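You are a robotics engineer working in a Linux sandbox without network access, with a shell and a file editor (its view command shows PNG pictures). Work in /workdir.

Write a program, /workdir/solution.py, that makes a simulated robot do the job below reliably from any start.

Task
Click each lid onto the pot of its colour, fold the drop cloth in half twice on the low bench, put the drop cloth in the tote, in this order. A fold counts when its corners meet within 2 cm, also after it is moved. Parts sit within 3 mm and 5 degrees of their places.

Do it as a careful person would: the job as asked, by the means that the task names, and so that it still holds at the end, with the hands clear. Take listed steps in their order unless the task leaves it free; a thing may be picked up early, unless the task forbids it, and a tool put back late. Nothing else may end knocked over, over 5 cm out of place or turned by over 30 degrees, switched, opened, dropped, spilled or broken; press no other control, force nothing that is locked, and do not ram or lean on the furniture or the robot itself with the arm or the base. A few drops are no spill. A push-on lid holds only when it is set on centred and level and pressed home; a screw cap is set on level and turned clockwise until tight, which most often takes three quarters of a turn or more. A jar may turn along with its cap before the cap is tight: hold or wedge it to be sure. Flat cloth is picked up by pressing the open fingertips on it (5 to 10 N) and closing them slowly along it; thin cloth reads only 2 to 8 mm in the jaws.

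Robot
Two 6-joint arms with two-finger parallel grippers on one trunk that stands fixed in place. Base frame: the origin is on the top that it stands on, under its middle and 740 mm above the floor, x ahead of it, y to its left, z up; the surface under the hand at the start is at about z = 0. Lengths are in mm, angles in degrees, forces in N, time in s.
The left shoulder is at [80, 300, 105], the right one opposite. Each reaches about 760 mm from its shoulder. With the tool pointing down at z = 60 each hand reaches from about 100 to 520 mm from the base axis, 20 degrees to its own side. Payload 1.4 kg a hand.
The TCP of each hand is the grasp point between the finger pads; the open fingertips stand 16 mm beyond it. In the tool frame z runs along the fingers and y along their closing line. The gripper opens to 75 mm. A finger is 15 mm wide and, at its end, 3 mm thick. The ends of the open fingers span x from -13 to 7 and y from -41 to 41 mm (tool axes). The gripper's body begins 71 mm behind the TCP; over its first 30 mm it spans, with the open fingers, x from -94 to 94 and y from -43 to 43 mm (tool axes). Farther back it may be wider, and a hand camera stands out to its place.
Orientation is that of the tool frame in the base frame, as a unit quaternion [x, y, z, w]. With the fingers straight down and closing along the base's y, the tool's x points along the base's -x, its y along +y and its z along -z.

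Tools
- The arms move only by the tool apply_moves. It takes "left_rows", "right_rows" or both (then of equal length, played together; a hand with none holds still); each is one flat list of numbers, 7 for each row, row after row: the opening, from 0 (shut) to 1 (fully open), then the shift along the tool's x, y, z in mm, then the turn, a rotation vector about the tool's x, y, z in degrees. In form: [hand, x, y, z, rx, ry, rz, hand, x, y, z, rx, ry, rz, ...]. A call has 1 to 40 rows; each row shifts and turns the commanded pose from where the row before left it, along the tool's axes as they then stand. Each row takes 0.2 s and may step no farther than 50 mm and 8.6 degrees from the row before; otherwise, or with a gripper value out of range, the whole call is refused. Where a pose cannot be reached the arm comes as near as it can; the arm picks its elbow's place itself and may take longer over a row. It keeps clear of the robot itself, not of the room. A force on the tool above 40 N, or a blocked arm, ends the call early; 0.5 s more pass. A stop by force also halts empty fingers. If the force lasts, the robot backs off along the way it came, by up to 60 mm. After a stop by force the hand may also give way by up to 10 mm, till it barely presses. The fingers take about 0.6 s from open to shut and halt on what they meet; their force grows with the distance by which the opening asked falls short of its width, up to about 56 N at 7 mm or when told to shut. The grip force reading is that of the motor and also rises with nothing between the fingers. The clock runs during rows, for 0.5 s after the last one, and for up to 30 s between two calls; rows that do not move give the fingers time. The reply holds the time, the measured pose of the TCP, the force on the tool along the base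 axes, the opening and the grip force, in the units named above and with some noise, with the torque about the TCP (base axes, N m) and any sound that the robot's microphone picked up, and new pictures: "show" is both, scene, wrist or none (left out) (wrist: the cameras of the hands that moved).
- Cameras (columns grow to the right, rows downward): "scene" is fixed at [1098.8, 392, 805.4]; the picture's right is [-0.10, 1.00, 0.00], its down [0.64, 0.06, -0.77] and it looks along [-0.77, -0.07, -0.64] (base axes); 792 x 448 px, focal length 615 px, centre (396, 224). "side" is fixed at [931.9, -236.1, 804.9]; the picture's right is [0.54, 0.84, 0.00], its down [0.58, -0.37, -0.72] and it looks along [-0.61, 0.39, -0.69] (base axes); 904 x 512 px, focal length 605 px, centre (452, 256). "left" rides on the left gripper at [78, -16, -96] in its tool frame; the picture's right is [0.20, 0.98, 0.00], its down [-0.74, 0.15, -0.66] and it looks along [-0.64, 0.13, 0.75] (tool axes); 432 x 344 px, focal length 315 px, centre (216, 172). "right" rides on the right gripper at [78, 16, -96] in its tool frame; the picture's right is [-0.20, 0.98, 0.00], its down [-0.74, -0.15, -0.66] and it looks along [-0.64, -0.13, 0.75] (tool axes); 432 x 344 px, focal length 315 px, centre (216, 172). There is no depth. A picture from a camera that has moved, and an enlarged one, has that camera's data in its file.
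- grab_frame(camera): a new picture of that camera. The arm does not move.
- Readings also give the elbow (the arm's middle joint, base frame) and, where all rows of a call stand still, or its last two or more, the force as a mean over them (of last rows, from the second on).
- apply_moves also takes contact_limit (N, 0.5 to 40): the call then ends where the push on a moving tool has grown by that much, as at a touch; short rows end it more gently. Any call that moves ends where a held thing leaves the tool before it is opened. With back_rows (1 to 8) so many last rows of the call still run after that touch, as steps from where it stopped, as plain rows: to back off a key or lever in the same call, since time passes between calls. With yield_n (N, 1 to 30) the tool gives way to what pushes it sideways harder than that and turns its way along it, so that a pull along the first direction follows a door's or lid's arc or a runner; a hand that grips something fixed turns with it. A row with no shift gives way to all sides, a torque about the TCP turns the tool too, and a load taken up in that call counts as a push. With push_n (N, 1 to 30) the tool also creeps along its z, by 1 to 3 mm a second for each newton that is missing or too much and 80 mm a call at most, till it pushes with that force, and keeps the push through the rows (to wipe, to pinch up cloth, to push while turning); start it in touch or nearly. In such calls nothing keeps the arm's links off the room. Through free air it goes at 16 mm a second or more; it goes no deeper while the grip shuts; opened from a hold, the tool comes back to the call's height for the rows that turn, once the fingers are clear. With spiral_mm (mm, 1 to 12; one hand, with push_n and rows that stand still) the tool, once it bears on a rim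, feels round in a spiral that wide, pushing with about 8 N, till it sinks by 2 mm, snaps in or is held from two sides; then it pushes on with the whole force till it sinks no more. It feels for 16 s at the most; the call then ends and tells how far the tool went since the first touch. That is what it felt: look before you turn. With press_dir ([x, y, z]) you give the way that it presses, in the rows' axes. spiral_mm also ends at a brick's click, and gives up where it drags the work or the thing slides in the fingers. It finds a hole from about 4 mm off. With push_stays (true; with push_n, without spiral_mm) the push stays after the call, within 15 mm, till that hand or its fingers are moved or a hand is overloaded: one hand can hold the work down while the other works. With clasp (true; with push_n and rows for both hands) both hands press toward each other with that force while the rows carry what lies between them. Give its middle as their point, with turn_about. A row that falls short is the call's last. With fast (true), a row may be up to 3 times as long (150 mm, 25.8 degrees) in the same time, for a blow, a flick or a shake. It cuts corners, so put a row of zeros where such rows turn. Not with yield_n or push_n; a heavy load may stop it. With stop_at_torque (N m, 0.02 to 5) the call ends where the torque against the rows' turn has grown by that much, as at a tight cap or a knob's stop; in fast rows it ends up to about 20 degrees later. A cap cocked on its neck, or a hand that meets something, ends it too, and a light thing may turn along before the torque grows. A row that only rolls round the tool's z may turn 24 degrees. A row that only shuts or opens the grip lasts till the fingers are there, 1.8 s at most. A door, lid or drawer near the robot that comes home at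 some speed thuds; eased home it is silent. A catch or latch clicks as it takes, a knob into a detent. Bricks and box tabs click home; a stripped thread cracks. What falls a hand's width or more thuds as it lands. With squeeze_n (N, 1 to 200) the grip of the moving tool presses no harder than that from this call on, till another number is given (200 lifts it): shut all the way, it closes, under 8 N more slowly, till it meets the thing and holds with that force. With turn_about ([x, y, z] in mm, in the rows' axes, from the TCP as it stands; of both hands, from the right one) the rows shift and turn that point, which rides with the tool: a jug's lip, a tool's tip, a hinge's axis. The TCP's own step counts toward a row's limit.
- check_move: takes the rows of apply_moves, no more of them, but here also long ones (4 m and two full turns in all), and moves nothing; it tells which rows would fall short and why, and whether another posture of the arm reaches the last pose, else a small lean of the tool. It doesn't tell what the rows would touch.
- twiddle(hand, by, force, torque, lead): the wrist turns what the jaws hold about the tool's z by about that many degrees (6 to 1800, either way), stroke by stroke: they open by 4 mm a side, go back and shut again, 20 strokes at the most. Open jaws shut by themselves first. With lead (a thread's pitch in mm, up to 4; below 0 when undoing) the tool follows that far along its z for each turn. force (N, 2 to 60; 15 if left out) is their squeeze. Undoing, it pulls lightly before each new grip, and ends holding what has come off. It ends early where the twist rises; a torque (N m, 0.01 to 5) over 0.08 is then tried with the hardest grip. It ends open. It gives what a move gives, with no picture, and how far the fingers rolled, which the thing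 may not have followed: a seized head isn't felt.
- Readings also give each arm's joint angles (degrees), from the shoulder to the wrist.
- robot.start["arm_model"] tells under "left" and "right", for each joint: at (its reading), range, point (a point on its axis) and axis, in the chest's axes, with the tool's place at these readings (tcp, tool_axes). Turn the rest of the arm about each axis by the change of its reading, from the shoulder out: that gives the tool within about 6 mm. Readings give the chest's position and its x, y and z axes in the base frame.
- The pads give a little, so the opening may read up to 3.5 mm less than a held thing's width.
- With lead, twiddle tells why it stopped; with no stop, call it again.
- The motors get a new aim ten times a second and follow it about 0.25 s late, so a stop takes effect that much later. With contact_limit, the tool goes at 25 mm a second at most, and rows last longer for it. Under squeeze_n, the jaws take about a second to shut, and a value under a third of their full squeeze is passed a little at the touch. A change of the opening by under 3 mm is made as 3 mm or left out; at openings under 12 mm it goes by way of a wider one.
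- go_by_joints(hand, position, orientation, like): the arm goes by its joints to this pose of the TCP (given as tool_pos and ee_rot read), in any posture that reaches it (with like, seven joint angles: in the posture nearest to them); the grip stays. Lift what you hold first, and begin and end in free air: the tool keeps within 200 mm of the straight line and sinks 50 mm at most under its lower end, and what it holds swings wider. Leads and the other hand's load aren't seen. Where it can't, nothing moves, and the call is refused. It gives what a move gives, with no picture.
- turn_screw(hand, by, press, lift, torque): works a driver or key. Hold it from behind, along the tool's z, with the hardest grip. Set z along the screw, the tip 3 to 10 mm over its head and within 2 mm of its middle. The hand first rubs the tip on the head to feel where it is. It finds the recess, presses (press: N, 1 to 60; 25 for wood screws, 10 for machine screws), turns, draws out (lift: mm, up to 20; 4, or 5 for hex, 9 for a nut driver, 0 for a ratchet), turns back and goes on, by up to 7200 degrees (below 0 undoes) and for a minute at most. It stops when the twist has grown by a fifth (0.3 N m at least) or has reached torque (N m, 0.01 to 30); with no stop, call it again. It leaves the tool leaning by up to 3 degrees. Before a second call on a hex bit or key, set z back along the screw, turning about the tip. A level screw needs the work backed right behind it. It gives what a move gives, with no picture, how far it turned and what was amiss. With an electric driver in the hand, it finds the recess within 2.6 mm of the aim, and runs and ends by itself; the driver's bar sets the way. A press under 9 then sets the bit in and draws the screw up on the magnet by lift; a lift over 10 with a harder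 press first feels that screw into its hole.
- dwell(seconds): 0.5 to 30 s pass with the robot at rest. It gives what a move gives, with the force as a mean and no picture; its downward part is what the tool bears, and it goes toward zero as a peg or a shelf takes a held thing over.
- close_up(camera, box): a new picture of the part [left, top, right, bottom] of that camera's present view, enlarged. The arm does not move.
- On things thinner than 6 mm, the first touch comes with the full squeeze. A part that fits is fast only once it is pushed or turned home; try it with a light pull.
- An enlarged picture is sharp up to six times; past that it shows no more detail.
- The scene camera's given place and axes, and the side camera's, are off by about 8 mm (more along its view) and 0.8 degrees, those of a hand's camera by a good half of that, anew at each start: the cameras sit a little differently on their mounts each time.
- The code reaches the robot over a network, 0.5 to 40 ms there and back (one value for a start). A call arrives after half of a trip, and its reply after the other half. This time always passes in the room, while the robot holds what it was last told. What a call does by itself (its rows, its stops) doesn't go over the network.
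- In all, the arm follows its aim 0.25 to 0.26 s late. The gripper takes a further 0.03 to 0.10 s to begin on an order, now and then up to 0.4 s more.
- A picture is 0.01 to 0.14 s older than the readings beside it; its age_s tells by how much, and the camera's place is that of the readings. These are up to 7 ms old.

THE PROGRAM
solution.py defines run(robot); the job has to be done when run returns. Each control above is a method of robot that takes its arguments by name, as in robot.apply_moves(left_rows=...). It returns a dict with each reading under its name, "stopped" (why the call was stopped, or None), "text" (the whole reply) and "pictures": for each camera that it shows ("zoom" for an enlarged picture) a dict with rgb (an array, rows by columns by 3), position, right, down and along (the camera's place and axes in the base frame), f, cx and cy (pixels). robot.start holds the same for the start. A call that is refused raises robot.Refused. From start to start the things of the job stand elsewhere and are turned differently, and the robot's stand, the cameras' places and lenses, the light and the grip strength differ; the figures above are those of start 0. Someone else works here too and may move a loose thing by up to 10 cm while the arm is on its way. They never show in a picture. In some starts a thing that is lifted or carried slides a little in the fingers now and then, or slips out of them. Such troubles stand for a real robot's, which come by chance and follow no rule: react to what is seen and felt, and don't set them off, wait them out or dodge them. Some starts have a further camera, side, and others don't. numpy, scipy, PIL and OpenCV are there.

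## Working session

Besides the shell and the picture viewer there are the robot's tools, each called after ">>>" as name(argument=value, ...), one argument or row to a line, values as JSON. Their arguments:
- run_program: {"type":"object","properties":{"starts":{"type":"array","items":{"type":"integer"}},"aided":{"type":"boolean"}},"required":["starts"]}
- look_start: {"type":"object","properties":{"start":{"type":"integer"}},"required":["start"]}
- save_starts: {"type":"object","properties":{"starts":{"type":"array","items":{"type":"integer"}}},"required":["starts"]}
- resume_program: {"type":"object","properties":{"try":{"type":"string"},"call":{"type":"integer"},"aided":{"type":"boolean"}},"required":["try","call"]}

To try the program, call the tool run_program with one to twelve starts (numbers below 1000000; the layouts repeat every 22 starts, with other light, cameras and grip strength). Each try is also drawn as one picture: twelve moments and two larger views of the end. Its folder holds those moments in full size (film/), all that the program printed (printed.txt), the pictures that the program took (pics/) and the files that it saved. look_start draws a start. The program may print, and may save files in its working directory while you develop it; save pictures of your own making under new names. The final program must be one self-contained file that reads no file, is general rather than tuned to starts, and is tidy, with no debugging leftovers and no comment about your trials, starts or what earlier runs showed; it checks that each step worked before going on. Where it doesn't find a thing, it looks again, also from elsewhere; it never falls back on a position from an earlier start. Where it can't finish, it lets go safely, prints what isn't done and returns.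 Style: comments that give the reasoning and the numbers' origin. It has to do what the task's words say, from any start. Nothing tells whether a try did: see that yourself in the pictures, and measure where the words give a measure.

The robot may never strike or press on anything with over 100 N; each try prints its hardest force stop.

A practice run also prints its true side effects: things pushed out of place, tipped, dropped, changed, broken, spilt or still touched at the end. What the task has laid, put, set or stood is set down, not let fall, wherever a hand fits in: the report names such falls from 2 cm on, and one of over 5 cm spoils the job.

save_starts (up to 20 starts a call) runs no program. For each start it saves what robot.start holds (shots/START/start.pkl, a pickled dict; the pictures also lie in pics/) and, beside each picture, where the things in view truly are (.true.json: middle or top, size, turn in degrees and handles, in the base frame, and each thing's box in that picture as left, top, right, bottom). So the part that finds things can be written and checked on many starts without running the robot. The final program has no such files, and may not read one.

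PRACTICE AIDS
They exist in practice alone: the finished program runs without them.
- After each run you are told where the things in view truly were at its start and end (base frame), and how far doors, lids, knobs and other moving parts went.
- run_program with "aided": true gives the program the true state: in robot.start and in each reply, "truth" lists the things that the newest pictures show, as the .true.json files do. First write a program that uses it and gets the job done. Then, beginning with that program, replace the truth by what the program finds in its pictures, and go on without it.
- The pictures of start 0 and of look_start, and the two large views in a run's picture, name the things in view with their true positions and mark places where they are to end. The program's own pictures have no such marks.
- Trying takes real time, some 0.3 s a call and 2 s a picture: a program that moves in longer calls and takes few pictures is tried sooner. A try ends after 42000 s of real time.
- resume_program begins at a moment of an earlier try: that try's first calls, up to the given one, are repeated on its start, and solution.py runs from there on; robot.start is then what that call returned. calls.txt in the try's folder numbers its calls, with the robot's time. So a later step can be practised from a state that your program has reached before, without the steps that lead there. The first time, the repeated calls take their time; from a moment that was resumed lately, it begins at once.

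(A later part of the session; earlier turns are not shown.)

>>> run_program(
  starts=[0],
)

```text
start 0: the program crashed; ended at 141 s after 107 calls; force stops 0; side effects: none; picture: runs/018_start0/film.png
truly, at the start (base frame, mm): pot lid middle [405.0, -89.0, 19.0], turned 90.0 degrees; pot lid middle [483.0, -112.0, 19.0], turned 87.0 degrees; pot lid middle [245.0, -89.0, 19.0], turned 90.0 degrees; pot lid middle [325.0, -89.0, 19.0], turned 90.0 degrees; drop cloth middle [383.0, 276.0, 29.0], its own corners [[292.0, 377.0, 1.0], [366.0, 292.0, 1.0], [316.0, 182.0, 6.0], [492.0, 251.0, 2.0]], 16% lying open; low bench top [200.0, 330.0, 0.0], turned 90.0 degrees; tote top [348.0, 734.0, 4.0], turned 92.0 degrees; paint pot board middle [365.0, -35.0, 9.0], turned 90.0 degrees; paint pot strip middle [365.0, 1.0, 33.0], turned 90.0 degrees
truly, at the end (base frame, mm): pot lid middle [280.0, -65.0, 26.0], turned -147.0 degrees; pot lid middle [321.0, 3.0, 56.0], turned 106.0 degrees; pot lid middle [243.0, -90.0, 19.0], turned 90.0 degrees; pot lid middle [326.0, -91.0, 19.0], turned 91.0 degrees; drop cloth middle [383.0, 276.0, 29.0], its own corners [[292.0, 377.0, 1.0], [366.0, 292.0, 1.0], [316.0, 182.0, 6.0], [492.0, 251.0, 2.0]], 16% lying open; low bench top [200.0, 330.0, 0.0], turned 90.0 degrees; tote top [348.0, 734.0, 4.0], turned 92.0 degrees; paint pot strip middle [365.0, 1.0, 33.0], turned 90.0 degrees; paint pot board middle [365.0, -35.0, 9.0], turned 90.0 degrees
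0.98 in hand [ 1.1  1.  17.8] tilt [-2.7  1.2] shift [-41.4  21.9  -9.5] [259.7   0.9  13.1]
   seated [ 41.4 -21.9  50.5] [0. 0.] 0.0
blue right 20.0 20.0 40.0
   check 2 [ 483.4 -111.8   11.2] [-0.1  0.1] q 1.00 local [-0.3 -6.3  9.2 -8.4 -6.2 -2.1]
   down [-10.3  -0.5  -4.3]
   check 2 [ 483.4 -111.7   11.2] [-0.1  0. ] q 1.00 local [-2.9 -6.   9.4 -7.4 -1.8 -4. ]
   down [-10.3   1.7  -5.4]
   at [ 0.   1.2 -0.1]
   grip 48.6 56.1
   centre 4 q 0.79 0.00 in hand [ 4.3  0.8 18.6] tilt [ 0.5 -0.6] shift [ 8.1 -6.2  3.7] [329.8   1.   12.5]
   centre 3 q 1.00 0.00 in hand [ 4.5  0.9 18.7] tilt [ 0.8 -0.1] shift [ 7.7 -1.6 -1.9] [329.8   1.   12.5]
   centre 0 q 0.82 0.00 in hand [ 4.3  0.8 18.6] tilt [ 0.  -1.1] shift [-0.7  0.  -2.6] [329.8   1.   12.5]
   centre 0 q 0.97 0.00 in hand [ 4.2  0.7 18.6] tilt [ 0.7 -0.5] shift [ 7.4 -2.1  1.4] [329.8   1.   12.5]
   ! 135.0 None ['right hand out of reach, approached as far as the arm can: row 2 (row 2: the arm would meet the other arm; short by 4.0 mm and 1.0 degrees)']
   press 4 [323.1   2.7  55.2] [1.2, 1.0, 5.8] 
   ! 135.7 None ['right hand out of reach, approached as far as the arm can: row 1 (row 1: the arm would meet the other arm; short by 3.0 mm and 0.0 degrees)']
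   centre 0 q 0.97 0.00 in hand [ 4.3  0.8 18.8] tilt [ 0.5 -0.7] shift [ 7.2 -2.4  1.8] [329.8   1.   12.5]
   seated [-6.4  1.5 37.2] [ 0.2 -6.2] 0.9090909090909091
yellow right 14.999999999999998 40.0 40.0
Traceback (most recent call last):
  File "solution.py", line 1453, in run
    main(robot if type(robot).__name__ == 'Replay' else Recorder(robot))
    ~~~~^^^^^^^^^^^^^^^^^^^^^^^^^^^^^^^^^^^^^^^^^^^^^^^^^^^^^^^^^^^^^^^^
  File "solution.py", line 1465, in main
    for c in sorted(m.pots,key=lambda c:m.pots[c].place[0]): m.fit_lid(c)
                                                             ~~~~~~~~~^^^
  File "solution.py", line 1370, in fit_lid
    held = self.pick_lid(arm, lid, yaw, lean)
  File "solution.py", line 1328, in pick_lid
    self.travel(arm, arm.for_tip(tip + 45 * lid.axes[:, 2], tool))
    ~~~~~~~~~~~^^^^^^^^^^^^^^^^^^^^^^^^^^^^^^^^^^^^^^^^^^^^^^^^^^^
  File "solution.py", line 560, in travel
    raise Trouble(f"no clear way for the {arm.name} arm")
<run_path>.Trouble: no clear way for the right arm
```

```bash
cd /workdir; head -32 runs/018_start0/printed.txt | cut -c1-200; cd dev; python3 pics.py 018 'right' 5 55 200; python3 - <<'E'
import pickle,numpy as np
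np.set_printoptions(precision=2,suppress=True,linewidth=190)
L=pickle.load(open('../runs/018_start0/log.pkl','rb'))
for n,r,a,l,f,ar,k in L[-26:]: print(n[0],np.degrees(r).round(),np.degrees(a-r),(l/f).round(1),ar,k)
E
```

```text
green right 10.0 29.999999999999996 50.0
   check 4 [405.1 -89.   11.6] [ 0.1 -0.1] q 1.00 local [ 0.1 -2.1  3.8 -0.  -1.8  1.4]
   down [-1.3 -2.6 -1.2]
   check 4 [405.  -89.   11.7] [ 0.1 -0.1] q 1.00 local [-1.  -2.8  5.3 -2.3 -2.1  3.4]
   down [-1.3 -2.2 -2.6]
   at [-1.5  0.8 -0.8]
   grip 48.9 55.9
   ! 89.2 None ['right hand out of reach, approached as far as the arm can: row 13 (row 13: the arm would meet the other arm; short by 13.0 mm and 2.0 degrees)']
   centre 4 q 1.00 0.98 in hand [ 1.2  0.8 17.5] tilt [-2.4  1.3] shift [-42.3  21.9   6.5] [259.6   1.   12.9]
   ! 90.7 None ['right hand out of reach, approached as far as the arm can: row 1 (row 1: the arm would meet the other arm; short by 6.0 mm and 1.0 degrees)']
   centre 4 q 1.00 0.97 in hand [ 1.3  0.9 17.7] tilt [-2.5  1.2] shift [-42.2  21.8  -5.4] [259.6   1.   13. ]
   ! 92.2 None ['right hand out of reach, approached as far as the arm can: row 1 (row 1: the arm would meet the other arm; short by 20.0 mm and 3.0 degrees)']
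   centre 4 q 1.00 0.98 in hand [ 1.2  1.  17.7] tilt [-2.6  1.1] shift [-42.2  21.8  -5.3] [259.6   1.   13. ]
   ! 93.7 None ['right hand out of reach, approached as far as the arm can: row 1 (row 1: the arm would meet the other arm; short by 21.0 mm and 3.0 degrees)']
   centre 4 q 1.00 0.97 in hand [ 1.2  1.  17.7] tilt [-2.5  1.2] shift [-42.   21.8  -5.3] [259.6   0.9  13.1]
   ! 95.2 None ['right hand out of reach, approached as far as the arm can: row 1 (row 1: the arm would meet the other arm; short by 21.0 mm and 3.0 degrees)']
   centre 4 q 1.00 0.97 in hand [ 1.3  1.  17.7] tilt [-2.5  1.2] shift [-41.9  21.8  -5.4] [259.7   0.9  13.1]
   ! 96.7 None ['right hand out of reach, approached as far as the arm can: row 1 (row 1: the arm would meet the other arm; short by 20.0 mm and 3.0 degrees)']
   centre 4 q 1.00 0.97 in hand [ 1.3  1.1 17.7] tilt [-2.5  1.2] shift [-41.8  21.9  -5.5] [259.7   0.9  13.1]
   ! 98.2 None ['right hand out of reach, approached as far as the arm can: row 1 (row 1: the arm would meet the other arm; short by 19.0 mm and 3.0 degrees)']
   ! 99.1 None ['right hand out of reach, approached as far as the arm can: row 2 (row 2: the arm would meet the other arm; short by 4.0 mm and 0.0 degrees)']
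   centre 4 q 1.00 0.97 in hand [ 1.1  1.1 17.9] tilt [-2.7  1.2] shift [-41.6  21.7  -9.4] [259.7   0.9  13.1]
   ! 100.6 None ['right hand out of reach, approached as far as the arm can: row 1 (row 1: the arm would meet the other arm; short by 3.0 mm and 1.0 degrees)']
   press 4 [300.5 -23.1  65.1] [6.3, -0.8, -0.9] 
   centre 4 q 1.00 0.98 in hand [ 1.1  1.  17.8] tilt [-2.7  1.2] shift [-41.4  21.9  -9.5] [259.7   0.9  13.1]
   seated [ 41.4 -21.9  50.5] [0. 0.] 0.0
blue right 20.0 20.0 40.0
   check 2 [ 483.4 -111.8   11.2] [-0.1  0.1] q 1.00 local [-0.3 -6.3  9.2 -8.4 -6.2 -2.1]
   down [-10.3  -0.5  -4.3]
   check 2 [ 483.4 -111.7   11.2] [-0.1  0. ] q 1.00 local [-2.9 -6.   9.4 -7.4 -1.8 -4. ]
   down [-10.3   1.7  -5.4]
   at [ 0.   1.2 -0.1]
19
r [ 57.  34. -43. -28.  30. -29.] [ 0.03 -1.39  0.71 -0.76  0.55  0.48] [-0.2 -1.   1.  -1.   1.   1. ] (260,) {}
r [ 80.  31. -52. -21. -21.  33.] [ 0.41  1.02 -0.58  0.93 -1.12  1.2 ] [ 1.9 -1.1 -1.   1.  -1.   1. ] (260,) {}
r [  5. -10.  20. -12.  30.  81.] [-0.36 -0.82  0.62  0.87  1.46  1.07] [-1.9 -1.   1.   1.   1.   1. ] (260,) {}
l [-43.  28. -27. -14. -15. -29.] [-0.33  1.39 -1.17 -0.54 -0.79 -0.79] [-1.9  1.  -1.  -1.  -1.  -1. ] (260,) {}
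l [-16. -17.   9.  -6. -33. -30.] [ 0.02 -0.99  1.84 -0.72 -1.38  0.17] [ 1.9 -1.   1.   1.  -1.  -1. ] (260,) {}
l [ 34.   5.   9. -36.  28. -35.] [ 0.28  1.11 -0.84 -1.02  1.27 -0.72] [ 1.9  1.  -1.  -1.   1.  -1. ] (260,) {}
l [ 43.  32. -35. -13.  19. -80.] [ 0.4   0.68  0.29  0.3  -0.73 -1.41] [ 1.9  1.  -1.   1.  -1.  -1. ] (260,) {}
l [ 92.   6.  -8.  -7. -34. -89.] [ 0.75 -0.87  0.5   0.9  -1.53 -0.96] [ 1.9 -1.   1.   1.  -1.  -1. ] (260,) {}
l [ 64.  24. -30. -18.  -7.  81.] [-0.41  0.86 -0.55 -0.74  0.82  1.41] [-1.9  1.  -1.  -1.   1.   1. ] (260,) {}
l [ 75. -22.  25. -46. -35.  78.] [ 0.27 -0.47  0.81 -1.76 -1.56 -0.45] [ 1.9 -1.   1.  -1.  -1.  -1. ] (260,) {}
l [-28.  -1.   6. -26. -31.  89.] [-0.53  0.27 -0.06 -0.07  1.03  0.84] [-1.9  1.  -1.   1.   1.   1. ] (260,) {}
l [-75.   7.  -3. -19.  30.  96.] [-0.57  0.92 -0.7   0.63  1.98  0.89] [-1.9  1.  -1.   1.   1.   1. ] (260,) {}
r [ 30.  34. -19. -20.  -1.  -2.] [ 0.66  1.13 -0.98 -0.71 -1.25 -1.8 ] [ 1.9  1.  -1.  -1.  -1.  -1. ] (240.0, 0) {}
r [ 30.  35. -14. -26.  -1.  -3.] [ 0.45  1.12  0.79 -1.16  0.32 -0.71] [ 1.9  1.   1.  -1.   0.4 -1. ] (50, 0) {}
r [ 30.  35. -12. -29.  -1.  -3.] [ 0.53  0.95  0.73 -0.98  0.4  -0.61] [ 1.9  1.   1.  -1.   1.  -1. ] (50, 0) {}
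r [ 48.  24.  -6. -24.  -3.  -3.] [0. 0. 0. 0. 0. 0.] [0. 0. 0. 0. 0. 0.] (90,) {}
r [ 48.  24.  -6. -24.  -3.  -3.] [0. 0. 0. 0. 0. 0.] [0. 0. 0. 0. 0. 0.] (30, 0) {}
r [ 48.  24.  -6. -24.  -3.  -3.] [0. 0. 0. 0. 0. 0.] [0. 0. 0. 0. 0. 0.] (15, 0) {}
r [ 48.  23. -10. -17.  -4.  -4.] [-0.23  0.25 -1.31  0.73  0.03  0.11] [ 0.   0.2 -1.   1.   0.  -0. ] (60, 0) {}
r [ 23.  36. -24. -28.   0.  -8.] [-0.34  2.34 -2.   -0.25  0.05  0.13] [-1.9  1.  -1.  -1.   1.  -1. ] (240.0, 0) {}
r [ 23.  39. -19. -33.  -1.  -7.] [-0.31  2.33 -1.6  -0.53 -1.41  1.3 ] [-1.3  1.   1.  -1.  -1.   1. ] (50, 0) {}
r [ 24.  39. -16. -37.  -1.  -6.] [-0.05  1.95 -1.23 -0.57 -1.35  1.25] [ 1.9  1.   1.  -1.  -1.   1. ] (50, 0) {}
r [ 47.  23.  -5. -32.  -2. -10.] [-0.29 -1.11  0.95 -1.44 -1.38  0.51] [ 1.9 -1.   1.  -1.  -1.  -1. ] (90,) {}
r [ 46.  23.  -4. -33.  -2. -10.] [-1.14  0.85  0.65 -1.39 -0.97  1.44] [-1.9  0.6  1.  -1.  -1.   1. ] (30, 0) {}
r [ 47.  23.  -2. -35.  -2. -10.] [-0.49  0.38  1.09 -2.06 -0.62  0.82] [ 1.9 -0.1  1.  -1.  -1.   1. ] (15, 0) {}
r [ 47.  23.  -6. -30.  -2. -10.] [-0.04 -1.19 -1.32  1.13  0.01  0.03] [ 0. -1. -1.  1.  0. -0.] (60, 0) {}
```

View /workdir/view/a.png

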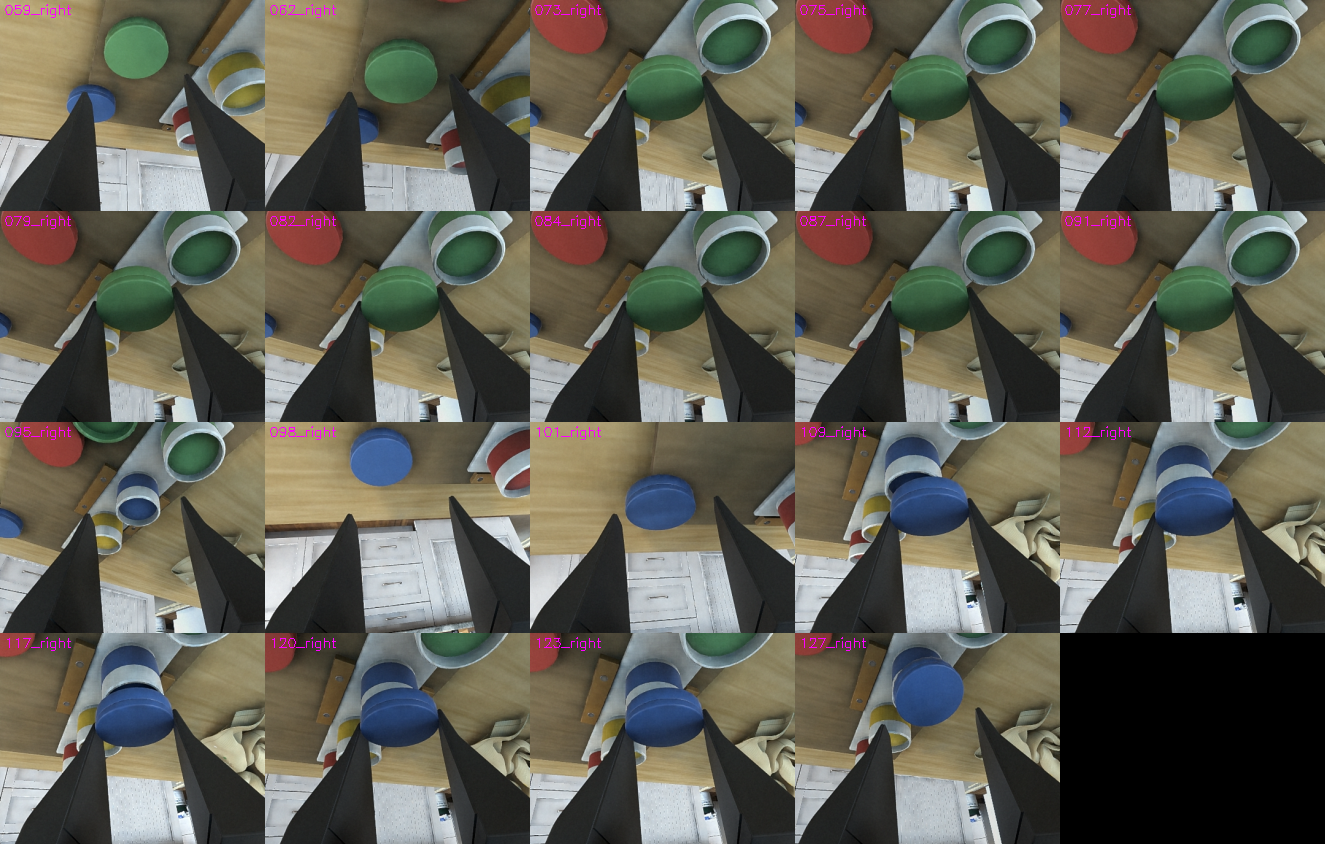

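```bash
cd /workdir; python3 - <<'E'
s=open('src/b_motion.py').read()
s=s.replace('''                for arm in aims:
                    arm.aim, arm.lead, arm.unsure = arm.reading.copy(), np.zeros(6), 2
                return False
''','''                for arm in aims:
                    self.reset_aim(arm)
                return False
''')
s=s.replace('''    def take(self, reply):''','''    def reset_aim(self, arm):
        """After a stop the robot's own aim is unknown. Going to where the hand is sets it."""
        try:
            self.take(self.robot.go_by_joints(
                hand=arm.name, position=self.reply[arm.name + "_tool_pos"],
                orientation=self.reply[arm.name + "_ee_rot"]))
        except self.robot.Refused:
            pass
        arm.aim, arm.lead = arm.reading.copy(), np.zeros(6)

    def take(self, reply):''')
s=s.replace('''            aims[arm] = np.clip(wanted + leads, arm.low - DEG, arm.high + DEG)
            aims[arm] = np.vstack([aims[arm]] + [aims[arm][-1]] * rest)
        if not self.send(aims):
            return False
        for arm, path in paths.items():
            if arm.unsure:
                # After a stop the robot's own aim is not known; it shows in the next moves.
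                arm.aim += 0.7 * (arm.q - path[-1])
                arm.unsure -= 1
        return True
''','''            fade = np.exp(-norm(wanted - now) / (40 * DEG))[:, None]
            aims[arm] = np.clip(wanted + leads + sag * fade, arm.low, arm.high)
            aims[arm] = np.vstack([aims[arm]] + [aims[arm][-1]] * rest)
        return self.send(aims)
''')
s=s.replace('''            leads = []
''','''            # What friction does not explain of the present lag is sag; it holds nearby.
            sag = np.clip(arm.aim - arm.reading - arm.lead, -1.5 * DEG, 1.5 * DEG)
            leads = []
''')
s=s.replace("self.gap_between(arm, q[free]) > 20","self.gap_between(arm, q[free]) > 15")
s=s.replace('''        return d.min((-1, -2))''','''        return d.min((-1, -2)) - 30  # the robot refuses to bring its arms nearer''')
open('src/b_motion.py','w').write(s)
s=open('src/a_core.py').read()
s=s.replace("        self.unsure = 0\n","")
s=s.replace("[0.27, 0, 0.85, 0.72, 0.6, 0.55]","[0.2, 0, 0.8, 0.8, 0.9, 0.8]").replace("np.clip(reach / 300 - 0.15, 0.4, 1.5)","np.clip(reach / 500 + 0.3, 0.5, 1.4)")
open('src/a_core.py','w').write(s)
s=open('src/c_sight.py').read()
s=s.replace('''    """Seeks the body's colour edge within so many pixels of where it is expected."""
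''','''    """Seeks the body's colour edge within so many mm of where it is expected."""
    reach = np.clip(reach / shot.mm_per_pixel(body.place), 2, 40)
''')
s=s.replace("reaches=(12, 8, 5, 3, 2)","reaches")
s=s.replace("def lock_on(shot, bodies, unknowns, reaches, others=()):","def lock_on(shot, bodies, unknowns, reach, others=()):")
s=s.replace('''    sightings = []
    for reach in reaches:
        sightings = match_all(shot, bodies, reach, others)''','''    for reach in np.geomspace(reach, 1.5, 4):
        sightings = match_all(shot, bodies, reach, others)''')
open('src/c_sight.py','w').write(s)
s=open('src/d_survey.py').read()
s=s.replace('''        reach = np.clip(7 / shot.mm_per_pixel(place), 3, 16)
        sure = quality(lock_on(shot, [body], [body.pose], (reach, reach / 2, 3, 2), known))''','''        sure = quality(lock_on(shot, [body], [body.pose], 7, known))''')
s=s.replace('''    reach = np.clip(22 / shot.mm_per_pixel(tote.place), 6, 40)
    sightings = lock_on(shot, [tote], [tote.pose], (reach, reach / 2, reach / 4, 4))''','''    sightings = lock_on(shot, [tote], [tote.pose], 22)''')
s=s.replace('''from up to so many pixels off.''','''from up to so many mm off.''')
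s=s.replace('''            own.give = np.full(6, max(reach / 25, 0.4) * DEG)
        if reach > 12:
            adjust(rough_shift(shot, self.bodies, reach), [own])
        found = lock_on(shot, self.bodies, [own], [r for r in (12, 8, 5, 3) if r <= reach], others)''','''            own.give = np.full(6, max(reach / 25, 0.3) * DEG)
        if reach > 14:
            scale = min(shot.mm_per_pixel(body.place) for body in self.bodies)
            adjust(rough_shift(shot, self.bodies, min(reach / scale, 75)), [own])
        found = lock_on(shot, self.bodies, [own], min(reach, 14), others)''')
s=s.replace("match_all(shot, self.bodies, 4)","match_all(shot, self.bodies, 3)")
s=s.replace("self.add_shot(shot, 45 / shot.mm_per_pixel(board), board)","self.add_shot(shot, 45, board)")
s=s.replace("seen = match_all(shot, [found], reach / shot.mm_per_pixel(tote))","seen = match_all(shot, [found], reach)")
s=s.replace("np.arange(-30, 121, 15) * arm.side","np.arange(0, 121, 15) * arm.side")
s=s.replace("cost += 0.15 * (arm.forward(q)[0][:, 2] < 135)","cost += (arm.forward(q)[0][:, 2] < 135) | (q[:, 0] * arm.side < -5 * DEG)")
open('src/d_survey.py','w').write(s)
s=open('src/e_lids.py').read()
s=s.replace("        shot.play.value[:] = shot.play.expected[:] = arm.local\n","        shot.play.value[:] = arm.local\n")
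s=s.replace("[lid.pose], (10, 5, 3), self.bodies)","[lid.pose], 6, self.bodies)")
s=s.replace("[pot.pose], (4, 3), [*self.bodies, held])","[pot.pose], 2, [*self.bodies, held])")
s=s.replace("[lid.pose], (8, 4, 3), self.bodies)","[lid.pose], 6, self.bodies)")
s=s.replace("[self.pose], (16, 8, 4, 3))","[self.pose], 8)")
s=s.replace("reach=12, held","reach=10, held").replace("self.look_closely(arm, 8","self.look_closely(arm, 10")
open('src/e_lids.py','w').write(s)
s=open('dev/an8.py').read()
s=s.replace("45/sh.mm_per_pixel(b)","45").replace("reach/sh.mm_per_pixel(t)","reach")
open('dev/an8.py','w').write(s)
s=open('exp/e3.py').read()
s=s.replace("def main(","""_nudge=Mover.nudge
def nudge(self,arm,shift):
    a,r,l,t=arm.aim,arm.reading,arm.lead.copy(),arm.tip;step=np.linalg.solve(arm.jacobian(arm.q, arm.tip)[:, :3], shift)
    x=_nudge(self,arm,shift);print('      nudge',shift,'->',shift-(arm.tip-t),'step',(10*step/DEG),'lead',(10*l[:3]/DEG),'daim',10*(arm.aim-a)[:3]/DEG,'moved',10*(arm.reading-r)/DEG);return x
Mover.nudge=nudge
def main(""")
open('exp/e3.py','w').write(s)
E
python3 build.py exp/e3.py
```

```text
(no output)
```

>>> run_program(
  starts=[0],
  aided=true,
)

```text
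start 0: the program crashed; ended at 214 s after 161 calls; force stops 0; side effects: none; picture: runs/019_start0/film.png
truly, at the start (base frame, mm): pot lid middle [405.0, -89.0, 19.0], turned 90.0 degrees; pot lid middle [483.0, -112.0, 19.0], turned 87.0 degrees; pot lid middle [245.0, -89.0, 19.0], turned 90.0 degrees; pot lid middle [325.0, -89.0, 19.0], turned 90.0 degrees; drop cloth middle [383.0, 276.0, 29.0], its own corners [[292.0, 377.0, 1.0], [366.0, 292.0, 1.0], [316.0, 182.0, 6.0], [492.0, 251.0, 2.0]], 16% lying open; low bench top [200.0, 330.0, 0.0], turned 90.0 degrees; tote top [348.0, 734.0, 4.0], turned 92.0 degrees; paint pot board middle [365.0, -35.0, 9.0], turned 90.0 degrees; paint pot strip middle [365.0, 1.0, 33.0], turned 90.0 degrees
truly, at the end (base frame, mm): pot lid middle [260.0, 0.0, 53.0], turned 111.0 degrees; pot lid middle [330.0, 1.0, 53.0], turned 108.0 degrees; pot lid middle [400.0, 1.0, 54.0], turned 90.0 degrees; pot lid middle [325.0, -89.0, 19.0], turned 90.0 degrees; drop cloth middle [383.0, 276.0, 29.0], its own corners [[292.0, 377.0, 1.0], [366.0, 292.0, 1.0], [316.0, 182.0, 6.0], [492.0, 251.0, 2.0]], 16% lying open; low bench top [200.0, 330.0, 0.0], turned 90.0 degrees; tote top [348.0, 734.0, 4.0], turned 92.0 degrees; paint pot strip middle [365.0, 1.0, 33.0], turned 91.0 degrees; paint pot board middle [365.0, -35.0, 9.0], turned 90.0 degrees
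nudge [ 0.5  0.9 -0.4] -> [-0.8 -0.7  0.6] step [ 0.4  2.1 -2.8] lead [ 4.5 12.2  8. ] daim [  0.4   1.9 -14.5] moved [ 0.5  6.8 -9.7  2.9 -0.1 -0.4]
      nudge [-0.8 -0.7  0.6] -> [0.3 0.2 0.2] step [-0.  -2.7  3.2] lead [ 4.5 12.2 -8. ] daim [  0.  -20.7  14.9] moved [-0.2 -3.3  4.9 -0.6  0.5  1.2]
   centre 3 q 1.00 0.54 in hand [ 0.2  0.3 17.5] tilt [0.9 3.1] shift [ 0.2 -0.  -0.1] [399.9   1.3  12.3]
   centre 3 q 1.00 0.77 in hand [ 0.5  0.7 17.8] tilt [0.5 2.5] shift [-2.2 -2.4  3. ] [399.9   1.2  12.3]
   press 4 [398.7  -0.   47.8] [1.4, 0.6, 3.7] 
   press 8 [398.9  -0.1  47.2] [-0.1, -0.5, 7.1] 
   press 12 [398.8  -0.4  46.9] [0.2, -0.6, 7.8] 
   press 16 [398.5  -0.4  46.3] [0.3, -0.5, 13.3] 
   press 20 [398.2  -0.3  45.9] [0.1, -0.9, 16.6] 
   press 24 [397.8  -0.4  45.4] [0.9, -0.8, 21.9] 
   press 28 [397.2  -1.7  43.5] [-0.2, -1.7, 24.7] 
   centre 3 q 1.00 0.96 in hand [ 0.1  0.5 17.5] tilt [0.  2.6] shift [-1.6 -0.8  6.8] [399.7   1.1  12.3]
   seated [ 0.2 -0.1 35. ] [-0.6  0.6] 0.9534883720930233
red left 20.0 -50.0 -40.0
   ! 211.8 None ['left hand out of reach, approached as far as the arm can: row 11 (row 11: the arm would meet the other arm; short by 16.0 mm and 0.0 degrees)', 'the left forearm leant on something, up to 8 N']
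   ! 213.3 None ['left hand out of reach, approached as far as the arm can: row 1 (row 1: the arm would meet the other arm; short by 18.0 mm and 0.0 degrees)']
Traceback (most recent call last):
  File "solution.py", line 1457, in run
    main(robot if type(robot).__name__ == 'Replay' else Recorder(robot))
    ~~~~^^^^^^^^^^^^^^^^^^^^^^^^^^^^^^^^^^^^^^^^^^^^^^^^^^^^^^^^^^^^^^^^
  File "solution.py", line 1474, in main
    for c in sorted(m.pots,key=lambda c:m.pots[c].place[0]): m.fit_lid(c)
                                                             ~~~~~~~~~^^^
  File "solution.py", line 1374, in fit_lid
    held = self.pick_lid(arm, lid, yaw, lean)
  File "solution.py", line 1332, in pick_lid
    self.travel(arm, arm.for_tip(tip + 45 * lid.axes[:, 2], tool))
    ~~~~~~~~~~~^^^^^^^^^^^^^^^^^^^^^^^^^^^^^^^^^^^^^^^^^^^^^^^^^^^
  File "solution.py", line 568, in travel
    raise Trouble(f"the {arm.name} arm was stopped: {self.reply['stopped']}")
<run_path>.Trouble: the left arm was stopped: None
```

```bash
cd /workdir; head -75 runs/019_start0/printed.txt | cut -c1-190
```

```text
green right 10.0 29.999999999999996 50.0
   check 4 [405.2 -88.9  11.6] [ 0.2 -0.2] q 1.00 local [ 0.8 -1.2  1.7  0.  -1.9  1.6]
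   down [-1.   1.7 -0.4]
   check 4 [405.2 -88.9  11.6] [ 0.1 -0.2] q 1.00 local [ 0.1 -1.7  1.9 -0.3 -2.3  1.9]
   down [ 0.9 -2.7  1.1]
      nudge [-0.9  2.7 -4.1] -> [-0.6  2.4  2.3] step [ 3.8  7.8 -3.1] lead [ 4.5 11.4  8. ] daim [  3.4   7.1 -14.8] moved [ 1.6  9.5 -0.7 -2.  -2.8 -0.5]
      nudge [-0.6  2.4  2.3] -> [-0.8  1.1  1.8] step [ 3.3 -3.  -0.4] lead [ 4.5 11.4 -8. ] daim [  3.  -19.9  -0.4] moved [ 1.9 -0.5 -0.4 -1.4 -0.7  1.8]
      nudge [-0.8  1.1  1.8] -> [-0.1  0.2  1.9] step [ 1.8 -3.4  1.4] lead [ 4.5 -8.5 -8. ] daim [ 1.6 -5.4 13.2] moved [ 0.9 -2.1  3.8 -3.4  1.9  1.3]
      nudge [-0.1  0.2  1.9] -> [0.3 0.5 1. ] step [ 0.3 -3.4  1.1] lead [  4.5 -11.5   8. ] daim [ 0.  -3.1  1. ] moved [-0.1 -2.8  2.4 -0.7 -0.3  0.1]
   at [-0.3 -0.5 -1. ]
   grip 49.2 56.2
   centre 5 q 0.82 0.97 in hand [ 1.9  0.8 16.8] tilt [-0.  -0.6] shift [0.1 1.3 1.9] [259.8   1.   12.9]
   centre 5 q 0.97 0.97 in hand [ 1.8  0.6 17.4] tilt [-2.1  0.8] shift [-1.7 -0.3 -2.5] [259.8   0.9  12.9]
      nudge [-1.7 -0.3 -2.5] -> [-0.3  1.2  1.4] step [1.8 2.6 2.3] lead [ 4.5 10.5  8. ] daim [1.6 2.4 2. ] moved [ 0.7 -0.5  9.8 -6.1 -0.8  0.3]
      nudge [-0.3  1.2  1.4] -> [-1.2 -3.1 -2.7] step [ 1.6 -1.3 -1.4] lead [ 4.5 10.6  8. ] daim [  1.4 -17.  -13.3] moved [ 2.4 -1.8 -7.1 -0.8  0.8 -0.6]
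      nudge [-1.2 -3.1 -2.7] -> [1.6 1.  2. ] step [-1.3 -0.2  6.6] lead [  4.5 -10.5  -8. ] daim [-7.9  0.  17.9] moved [-3.8  0.7 10.2 -0.2 -0.2  1. ]
      nudge [1.6 1.  2. ] -> [1.5 0.8 1.7] step [-1.1 -0.9 -3.4] lead [ -3.4 -10.5   8. ] daim [ -1.9  -0.8 -15.1] moved [-0.   0.4 -1.3  0.9 -0.  -1. ]
   centre 5 q 1.00 1.00 in hand [ 1.1  0.7 17.6] tilt [0.  1.5] shift [0.5 1.  2.1] [259.8   0.9  13. ]
      nudge [0.5 1.  2.1] -> [0.2 0.9 1.9] step [ 0.3 -2.3 -1.8] lead [ -4.5 -10.5  -8. ] daim [ 0.  -2.  -1.6] moved [ 0.1 -0.6  0.2 -0.7 -0.6 -0.1]
      nudge [0.2 0.9 1.9] -> [-0.6 -0.5  0.4] step [ 0.6 -2.2 -1.4] lead [ -4.5 -10.5  -8. ] daim [ 7.3 -1.9 -1.2] moved [ 2.5  0.2 -3.8  0.5  0.7  0.1]
      nudge [-0.6 -0.5  0.4] -> [-0.5 -0.3  0.4] step [ 0.2 -2.   1.9] lead [  2.8 -10.5  -8. ] daim [ 0.  -1.8 13.7] moved [-0.8 -0.5  0.8 -0.3  0.1  0.8]
      nudge [-0.5 -0.3  0.4] -> [-0.5 -0.3  0.3] step [ 0.3 -1.6  1.4] lead [  2.8 -10.5   8. ] daim [ 0.  -1.4  1.2] moved [ 0.1 -0.2 -0.   0.2 -0.  -0.1]
   centre 5 q 1.00 0.97 in hand [ 1.4  0.8 17.6] tilt [-0.2  1. ] shift [-0.7 -0.6  0.5] [259.8   0.8  13.1]
      nudge [-0.7 -0.6  0. ] -> [ 0.   0.4 -0.1] step [ 0.4 -1.4  2. ] lead [  2.8 -10.5   8. ] daim [ 0.  -1.3  1.8] moved [-0.4 -2.9  3.9 -1.   0.   0.4]
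   centre 5 q 1.00 0.97 in hand [ 1.3  0.9 17.5] tilt [0.  1.2] shift [-0.1  0.3  0.4] [259.7   0.7  13.1]
   centre 5 q 1.00 1.00 in hand [ 1.4  0.8 17.4] tilt [-0.1  1.3] shift [ 0.9  2.  -0.3] [259.7   0.6  13.2]
   press 4 [258.4  -3.1  55.3] [0.5, 0.2, 7.1] 
   press 8 [258.4  -3.1  54.8] [0.6, -0.1, 10.8] 
   press 12 [258.9  -1.9  47.6] [-1.1, -0.5, 8.8] 
   press 16 [258.7  -1.9  47.3] [0.2, -0.1, 11.6] 
   ! 117.1 None ['heard: snap']
   press 20 [259.2  -1.7  46.4] [0.5, -1.6, 18.0] heard: snap
   press 24 [259.3  -1.8  46.1] [0.8, -1.2, 20.5] 
   press 28 [258.8  -2.8  44.4] [-0.1, -1.8, 24.8] 
   centre 5 q 0.88 0.80 in hand [ 1.5  0.7 17.4] tilt [-0.2  0.5] shift [-0.8 -0.9  7.4] [259.7   0.6  13.2]
   seated [ 0.   0.1 33.8] [-0.1  0.6] 0.7857142857142857
blue right 14.999999999999998 20.0 40.0
   check 2 [ 483.7 -111.7   11. ] [-0.   0.2] q 1.00 local [-1.9 -0.5 -0.4 -0.5 -1.6 -0.9]
   down [-4.3 -0.3 -0.9]
   check 2 [ 483.8 -111.7   11. ] [-0.1  0.2] q 1.00 local [-2.  -0.9 -0.2  0.7 -0.4 -0.3]
   down [1.2 0.2 5.2]
      nudge [-1.2 -0.2 -8.2] -> [-2.   0.3 -3.2] step [ 0.4 10.4 -0.5] lead [-4.5  5.6  8. ] daim [  0.   11.8 -12.4] moved [ 0.2  9.3 -5.5  1.5 -2.1  1. ]
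      nudge [-2.   0.3 -3.2] -> [1.1 1.5 1.8] step [1.2 2.1 3.1] lead [-4.5 12.2 -8. ] daim [ 7.9  2.  14.8] moved [ 3.7 -1.5 13.5 -6.1 -0.  -0.4]
      nudge [1.1 1.5 1.8] -> [0.2 1.7 1.6] step [ 1.2 -0.3 -3.4] lead [ 3.4 12.3  8. ] daim [  2.   0. -15.] moved [ 0.9  2.4 -4.7  2.5 -1.   2.8]
      nudge [0.2 1.7 1.6] -> [-1.7 -0.8 -1. ] step [ 1.8 -1.1 -1.5] lead [ 4.5 12.3 -8. ] daim [  1.6 -19.4  -1.4] moved [ 2.  -3.1  0.2 -5.3 -0.  -0.7]
   at [1.7 0.8 1. ]
   grip 48.9 56.0
   centre 4 q 0.88 1.00 in hand [ 6.1  1.3 18.3] tilt [-1.6  1. ] shift [0.9 1.7 6.4] [329.9   1.   12.6]
   centre 4 q 0.97 0.97 in hand [ 5.6  1.1 18.8] tilt [ 1.3 -1.2] shift [ 0.2  0.  -5.6] [329.7   0.9  12.6]
      nudge [ 0.2  0.  -5.6] -> [ 0.4  0.2 -0.4] step [-0.2  9.  -1.4] lead [-4.5 11.1 -8. ] daim [ 0.   8.1 -1.3] moved [ 1.   8.1 -1.   0.6 -0.2 -1. ]
      nudge [ 0.4  0.2 -0.4] -> [ 0.4  0.1 -0.3] step [-0.2  1.3 -1.1] lead [-4.5 11.  -8. ] daim [ 0.   1.2 -1. ] moved [-0.1  0.2 -0.  -0.1  0.   0.1]
   centre 4 q 1.00 1.00 in hand [ 5.5  0.8 18.9] tilt [ 2.3 -0.4] shift [ 0.6  0.  -0.2] [329.6   0.8  12.6]
   centre 4 q 1.00 1.00 in hand [ 5.5  0.9 18.6] tilt [ 2.1 -0.6] shift [-0.5 -0.9  6.1] [329.5   0.8  12.6]
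   press 4 [332.1   1.7  50.2] [-0.4, -0.1, 5.3] 
   press 8 [332.    1.4  49.1] [0.1, -0.8, 10.7] 
   press 12 [332.    1.3  48.9] [-0.6, -1.1, 13.7] 
   ! 157.1 None ['heard: snap']
   press 16 [332.3   0.7  48.2] [-2.4, 0.9, 18.9] heard: snap
   press 20 [331.6  -0.4  47. ] [-2.2, 0.5, 22.9] 
   press 24 [330.7  -1.5  43. ] [-1.8, -0.3, 24.8] 
   press 28 [330.5  -1.7  41.6] [-1.4, 0.9, 29.3] 
   centre 3 q 1.00 0.80 in hand [ 5.2  0.8 18.2] tilt [ 0.3 -0.1] shift [-0.7 -0.4  7.8] [329.4   0.7  12.6]
   seated [ 0.7  0.5 33.7] [-0.2  1. ] 0.9285714285714285
yellow right 14.999999999999998 40.0 40.0
   check 8 [245.  -89.   12.5] [0.1 0. ] q 1.00 local [-7.8 -6.   4.8  0.7  2.8 -0. ]
   down [-1.1 -0.   0.2]
   check 7 [245.  -89.   12.6] [0.1 0. ] q 1.00 local [-3.1 -8.4  8.2 -3.2  1.3 -0.7]
   down [-2.5  2.5 -1.5]
      nudge [ 2.5 -2.5 -1.5] -> [-0.2 -1.9  0.5] step [-6.9  3.8 -0.8] lead [-4.5  8.4  8. ] daim [ -6.2   3.4 -12.7] moved [-5.1  4.5  0.  -4.6  0.2 -3.3]
      nudge [-0.2 -1.9  0.5] -> [-1.2 -1.  -0. ] step [-2.4 -4.4  3.5] lead [-4.5  8.4 -4.7] daim [ -2.1 -16.6  11.8] moved [-4.2 -1.2  0.1 -0.   2.4 -0.7]
      nudge [-1.2 -1.  -0. ] -> [-1.2 -0.7 -1.2] step [ 0.3 -3.2  3.4] lead [-4.5 -8.5  7.1] daim [ 0.  -2.8  4. ] moved [-0.4 -3.9  1.5 -0.2 -0.1 -0.7]
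      nudge [-1.2 -0.7 -1.2] -> [1.8 2.  1.4] step [0.6 0.5 2.1] lead [-4.5 -8.5  8. ] daim [ 7.3 13.2  1.9] moved [ 2.5 -0.6  6.6  0.3  0.4  0.6]
   at [-1.8 -2.  -1.4]
   grip 48.6 55.9
   centre 3 q 0.88 0.66 in hand [ 1.3  0.3 17.1] tilt [-0.2 -2.4] shift [ 3.8 -0.6  4.9] [399.9   1.3  12.1]
```

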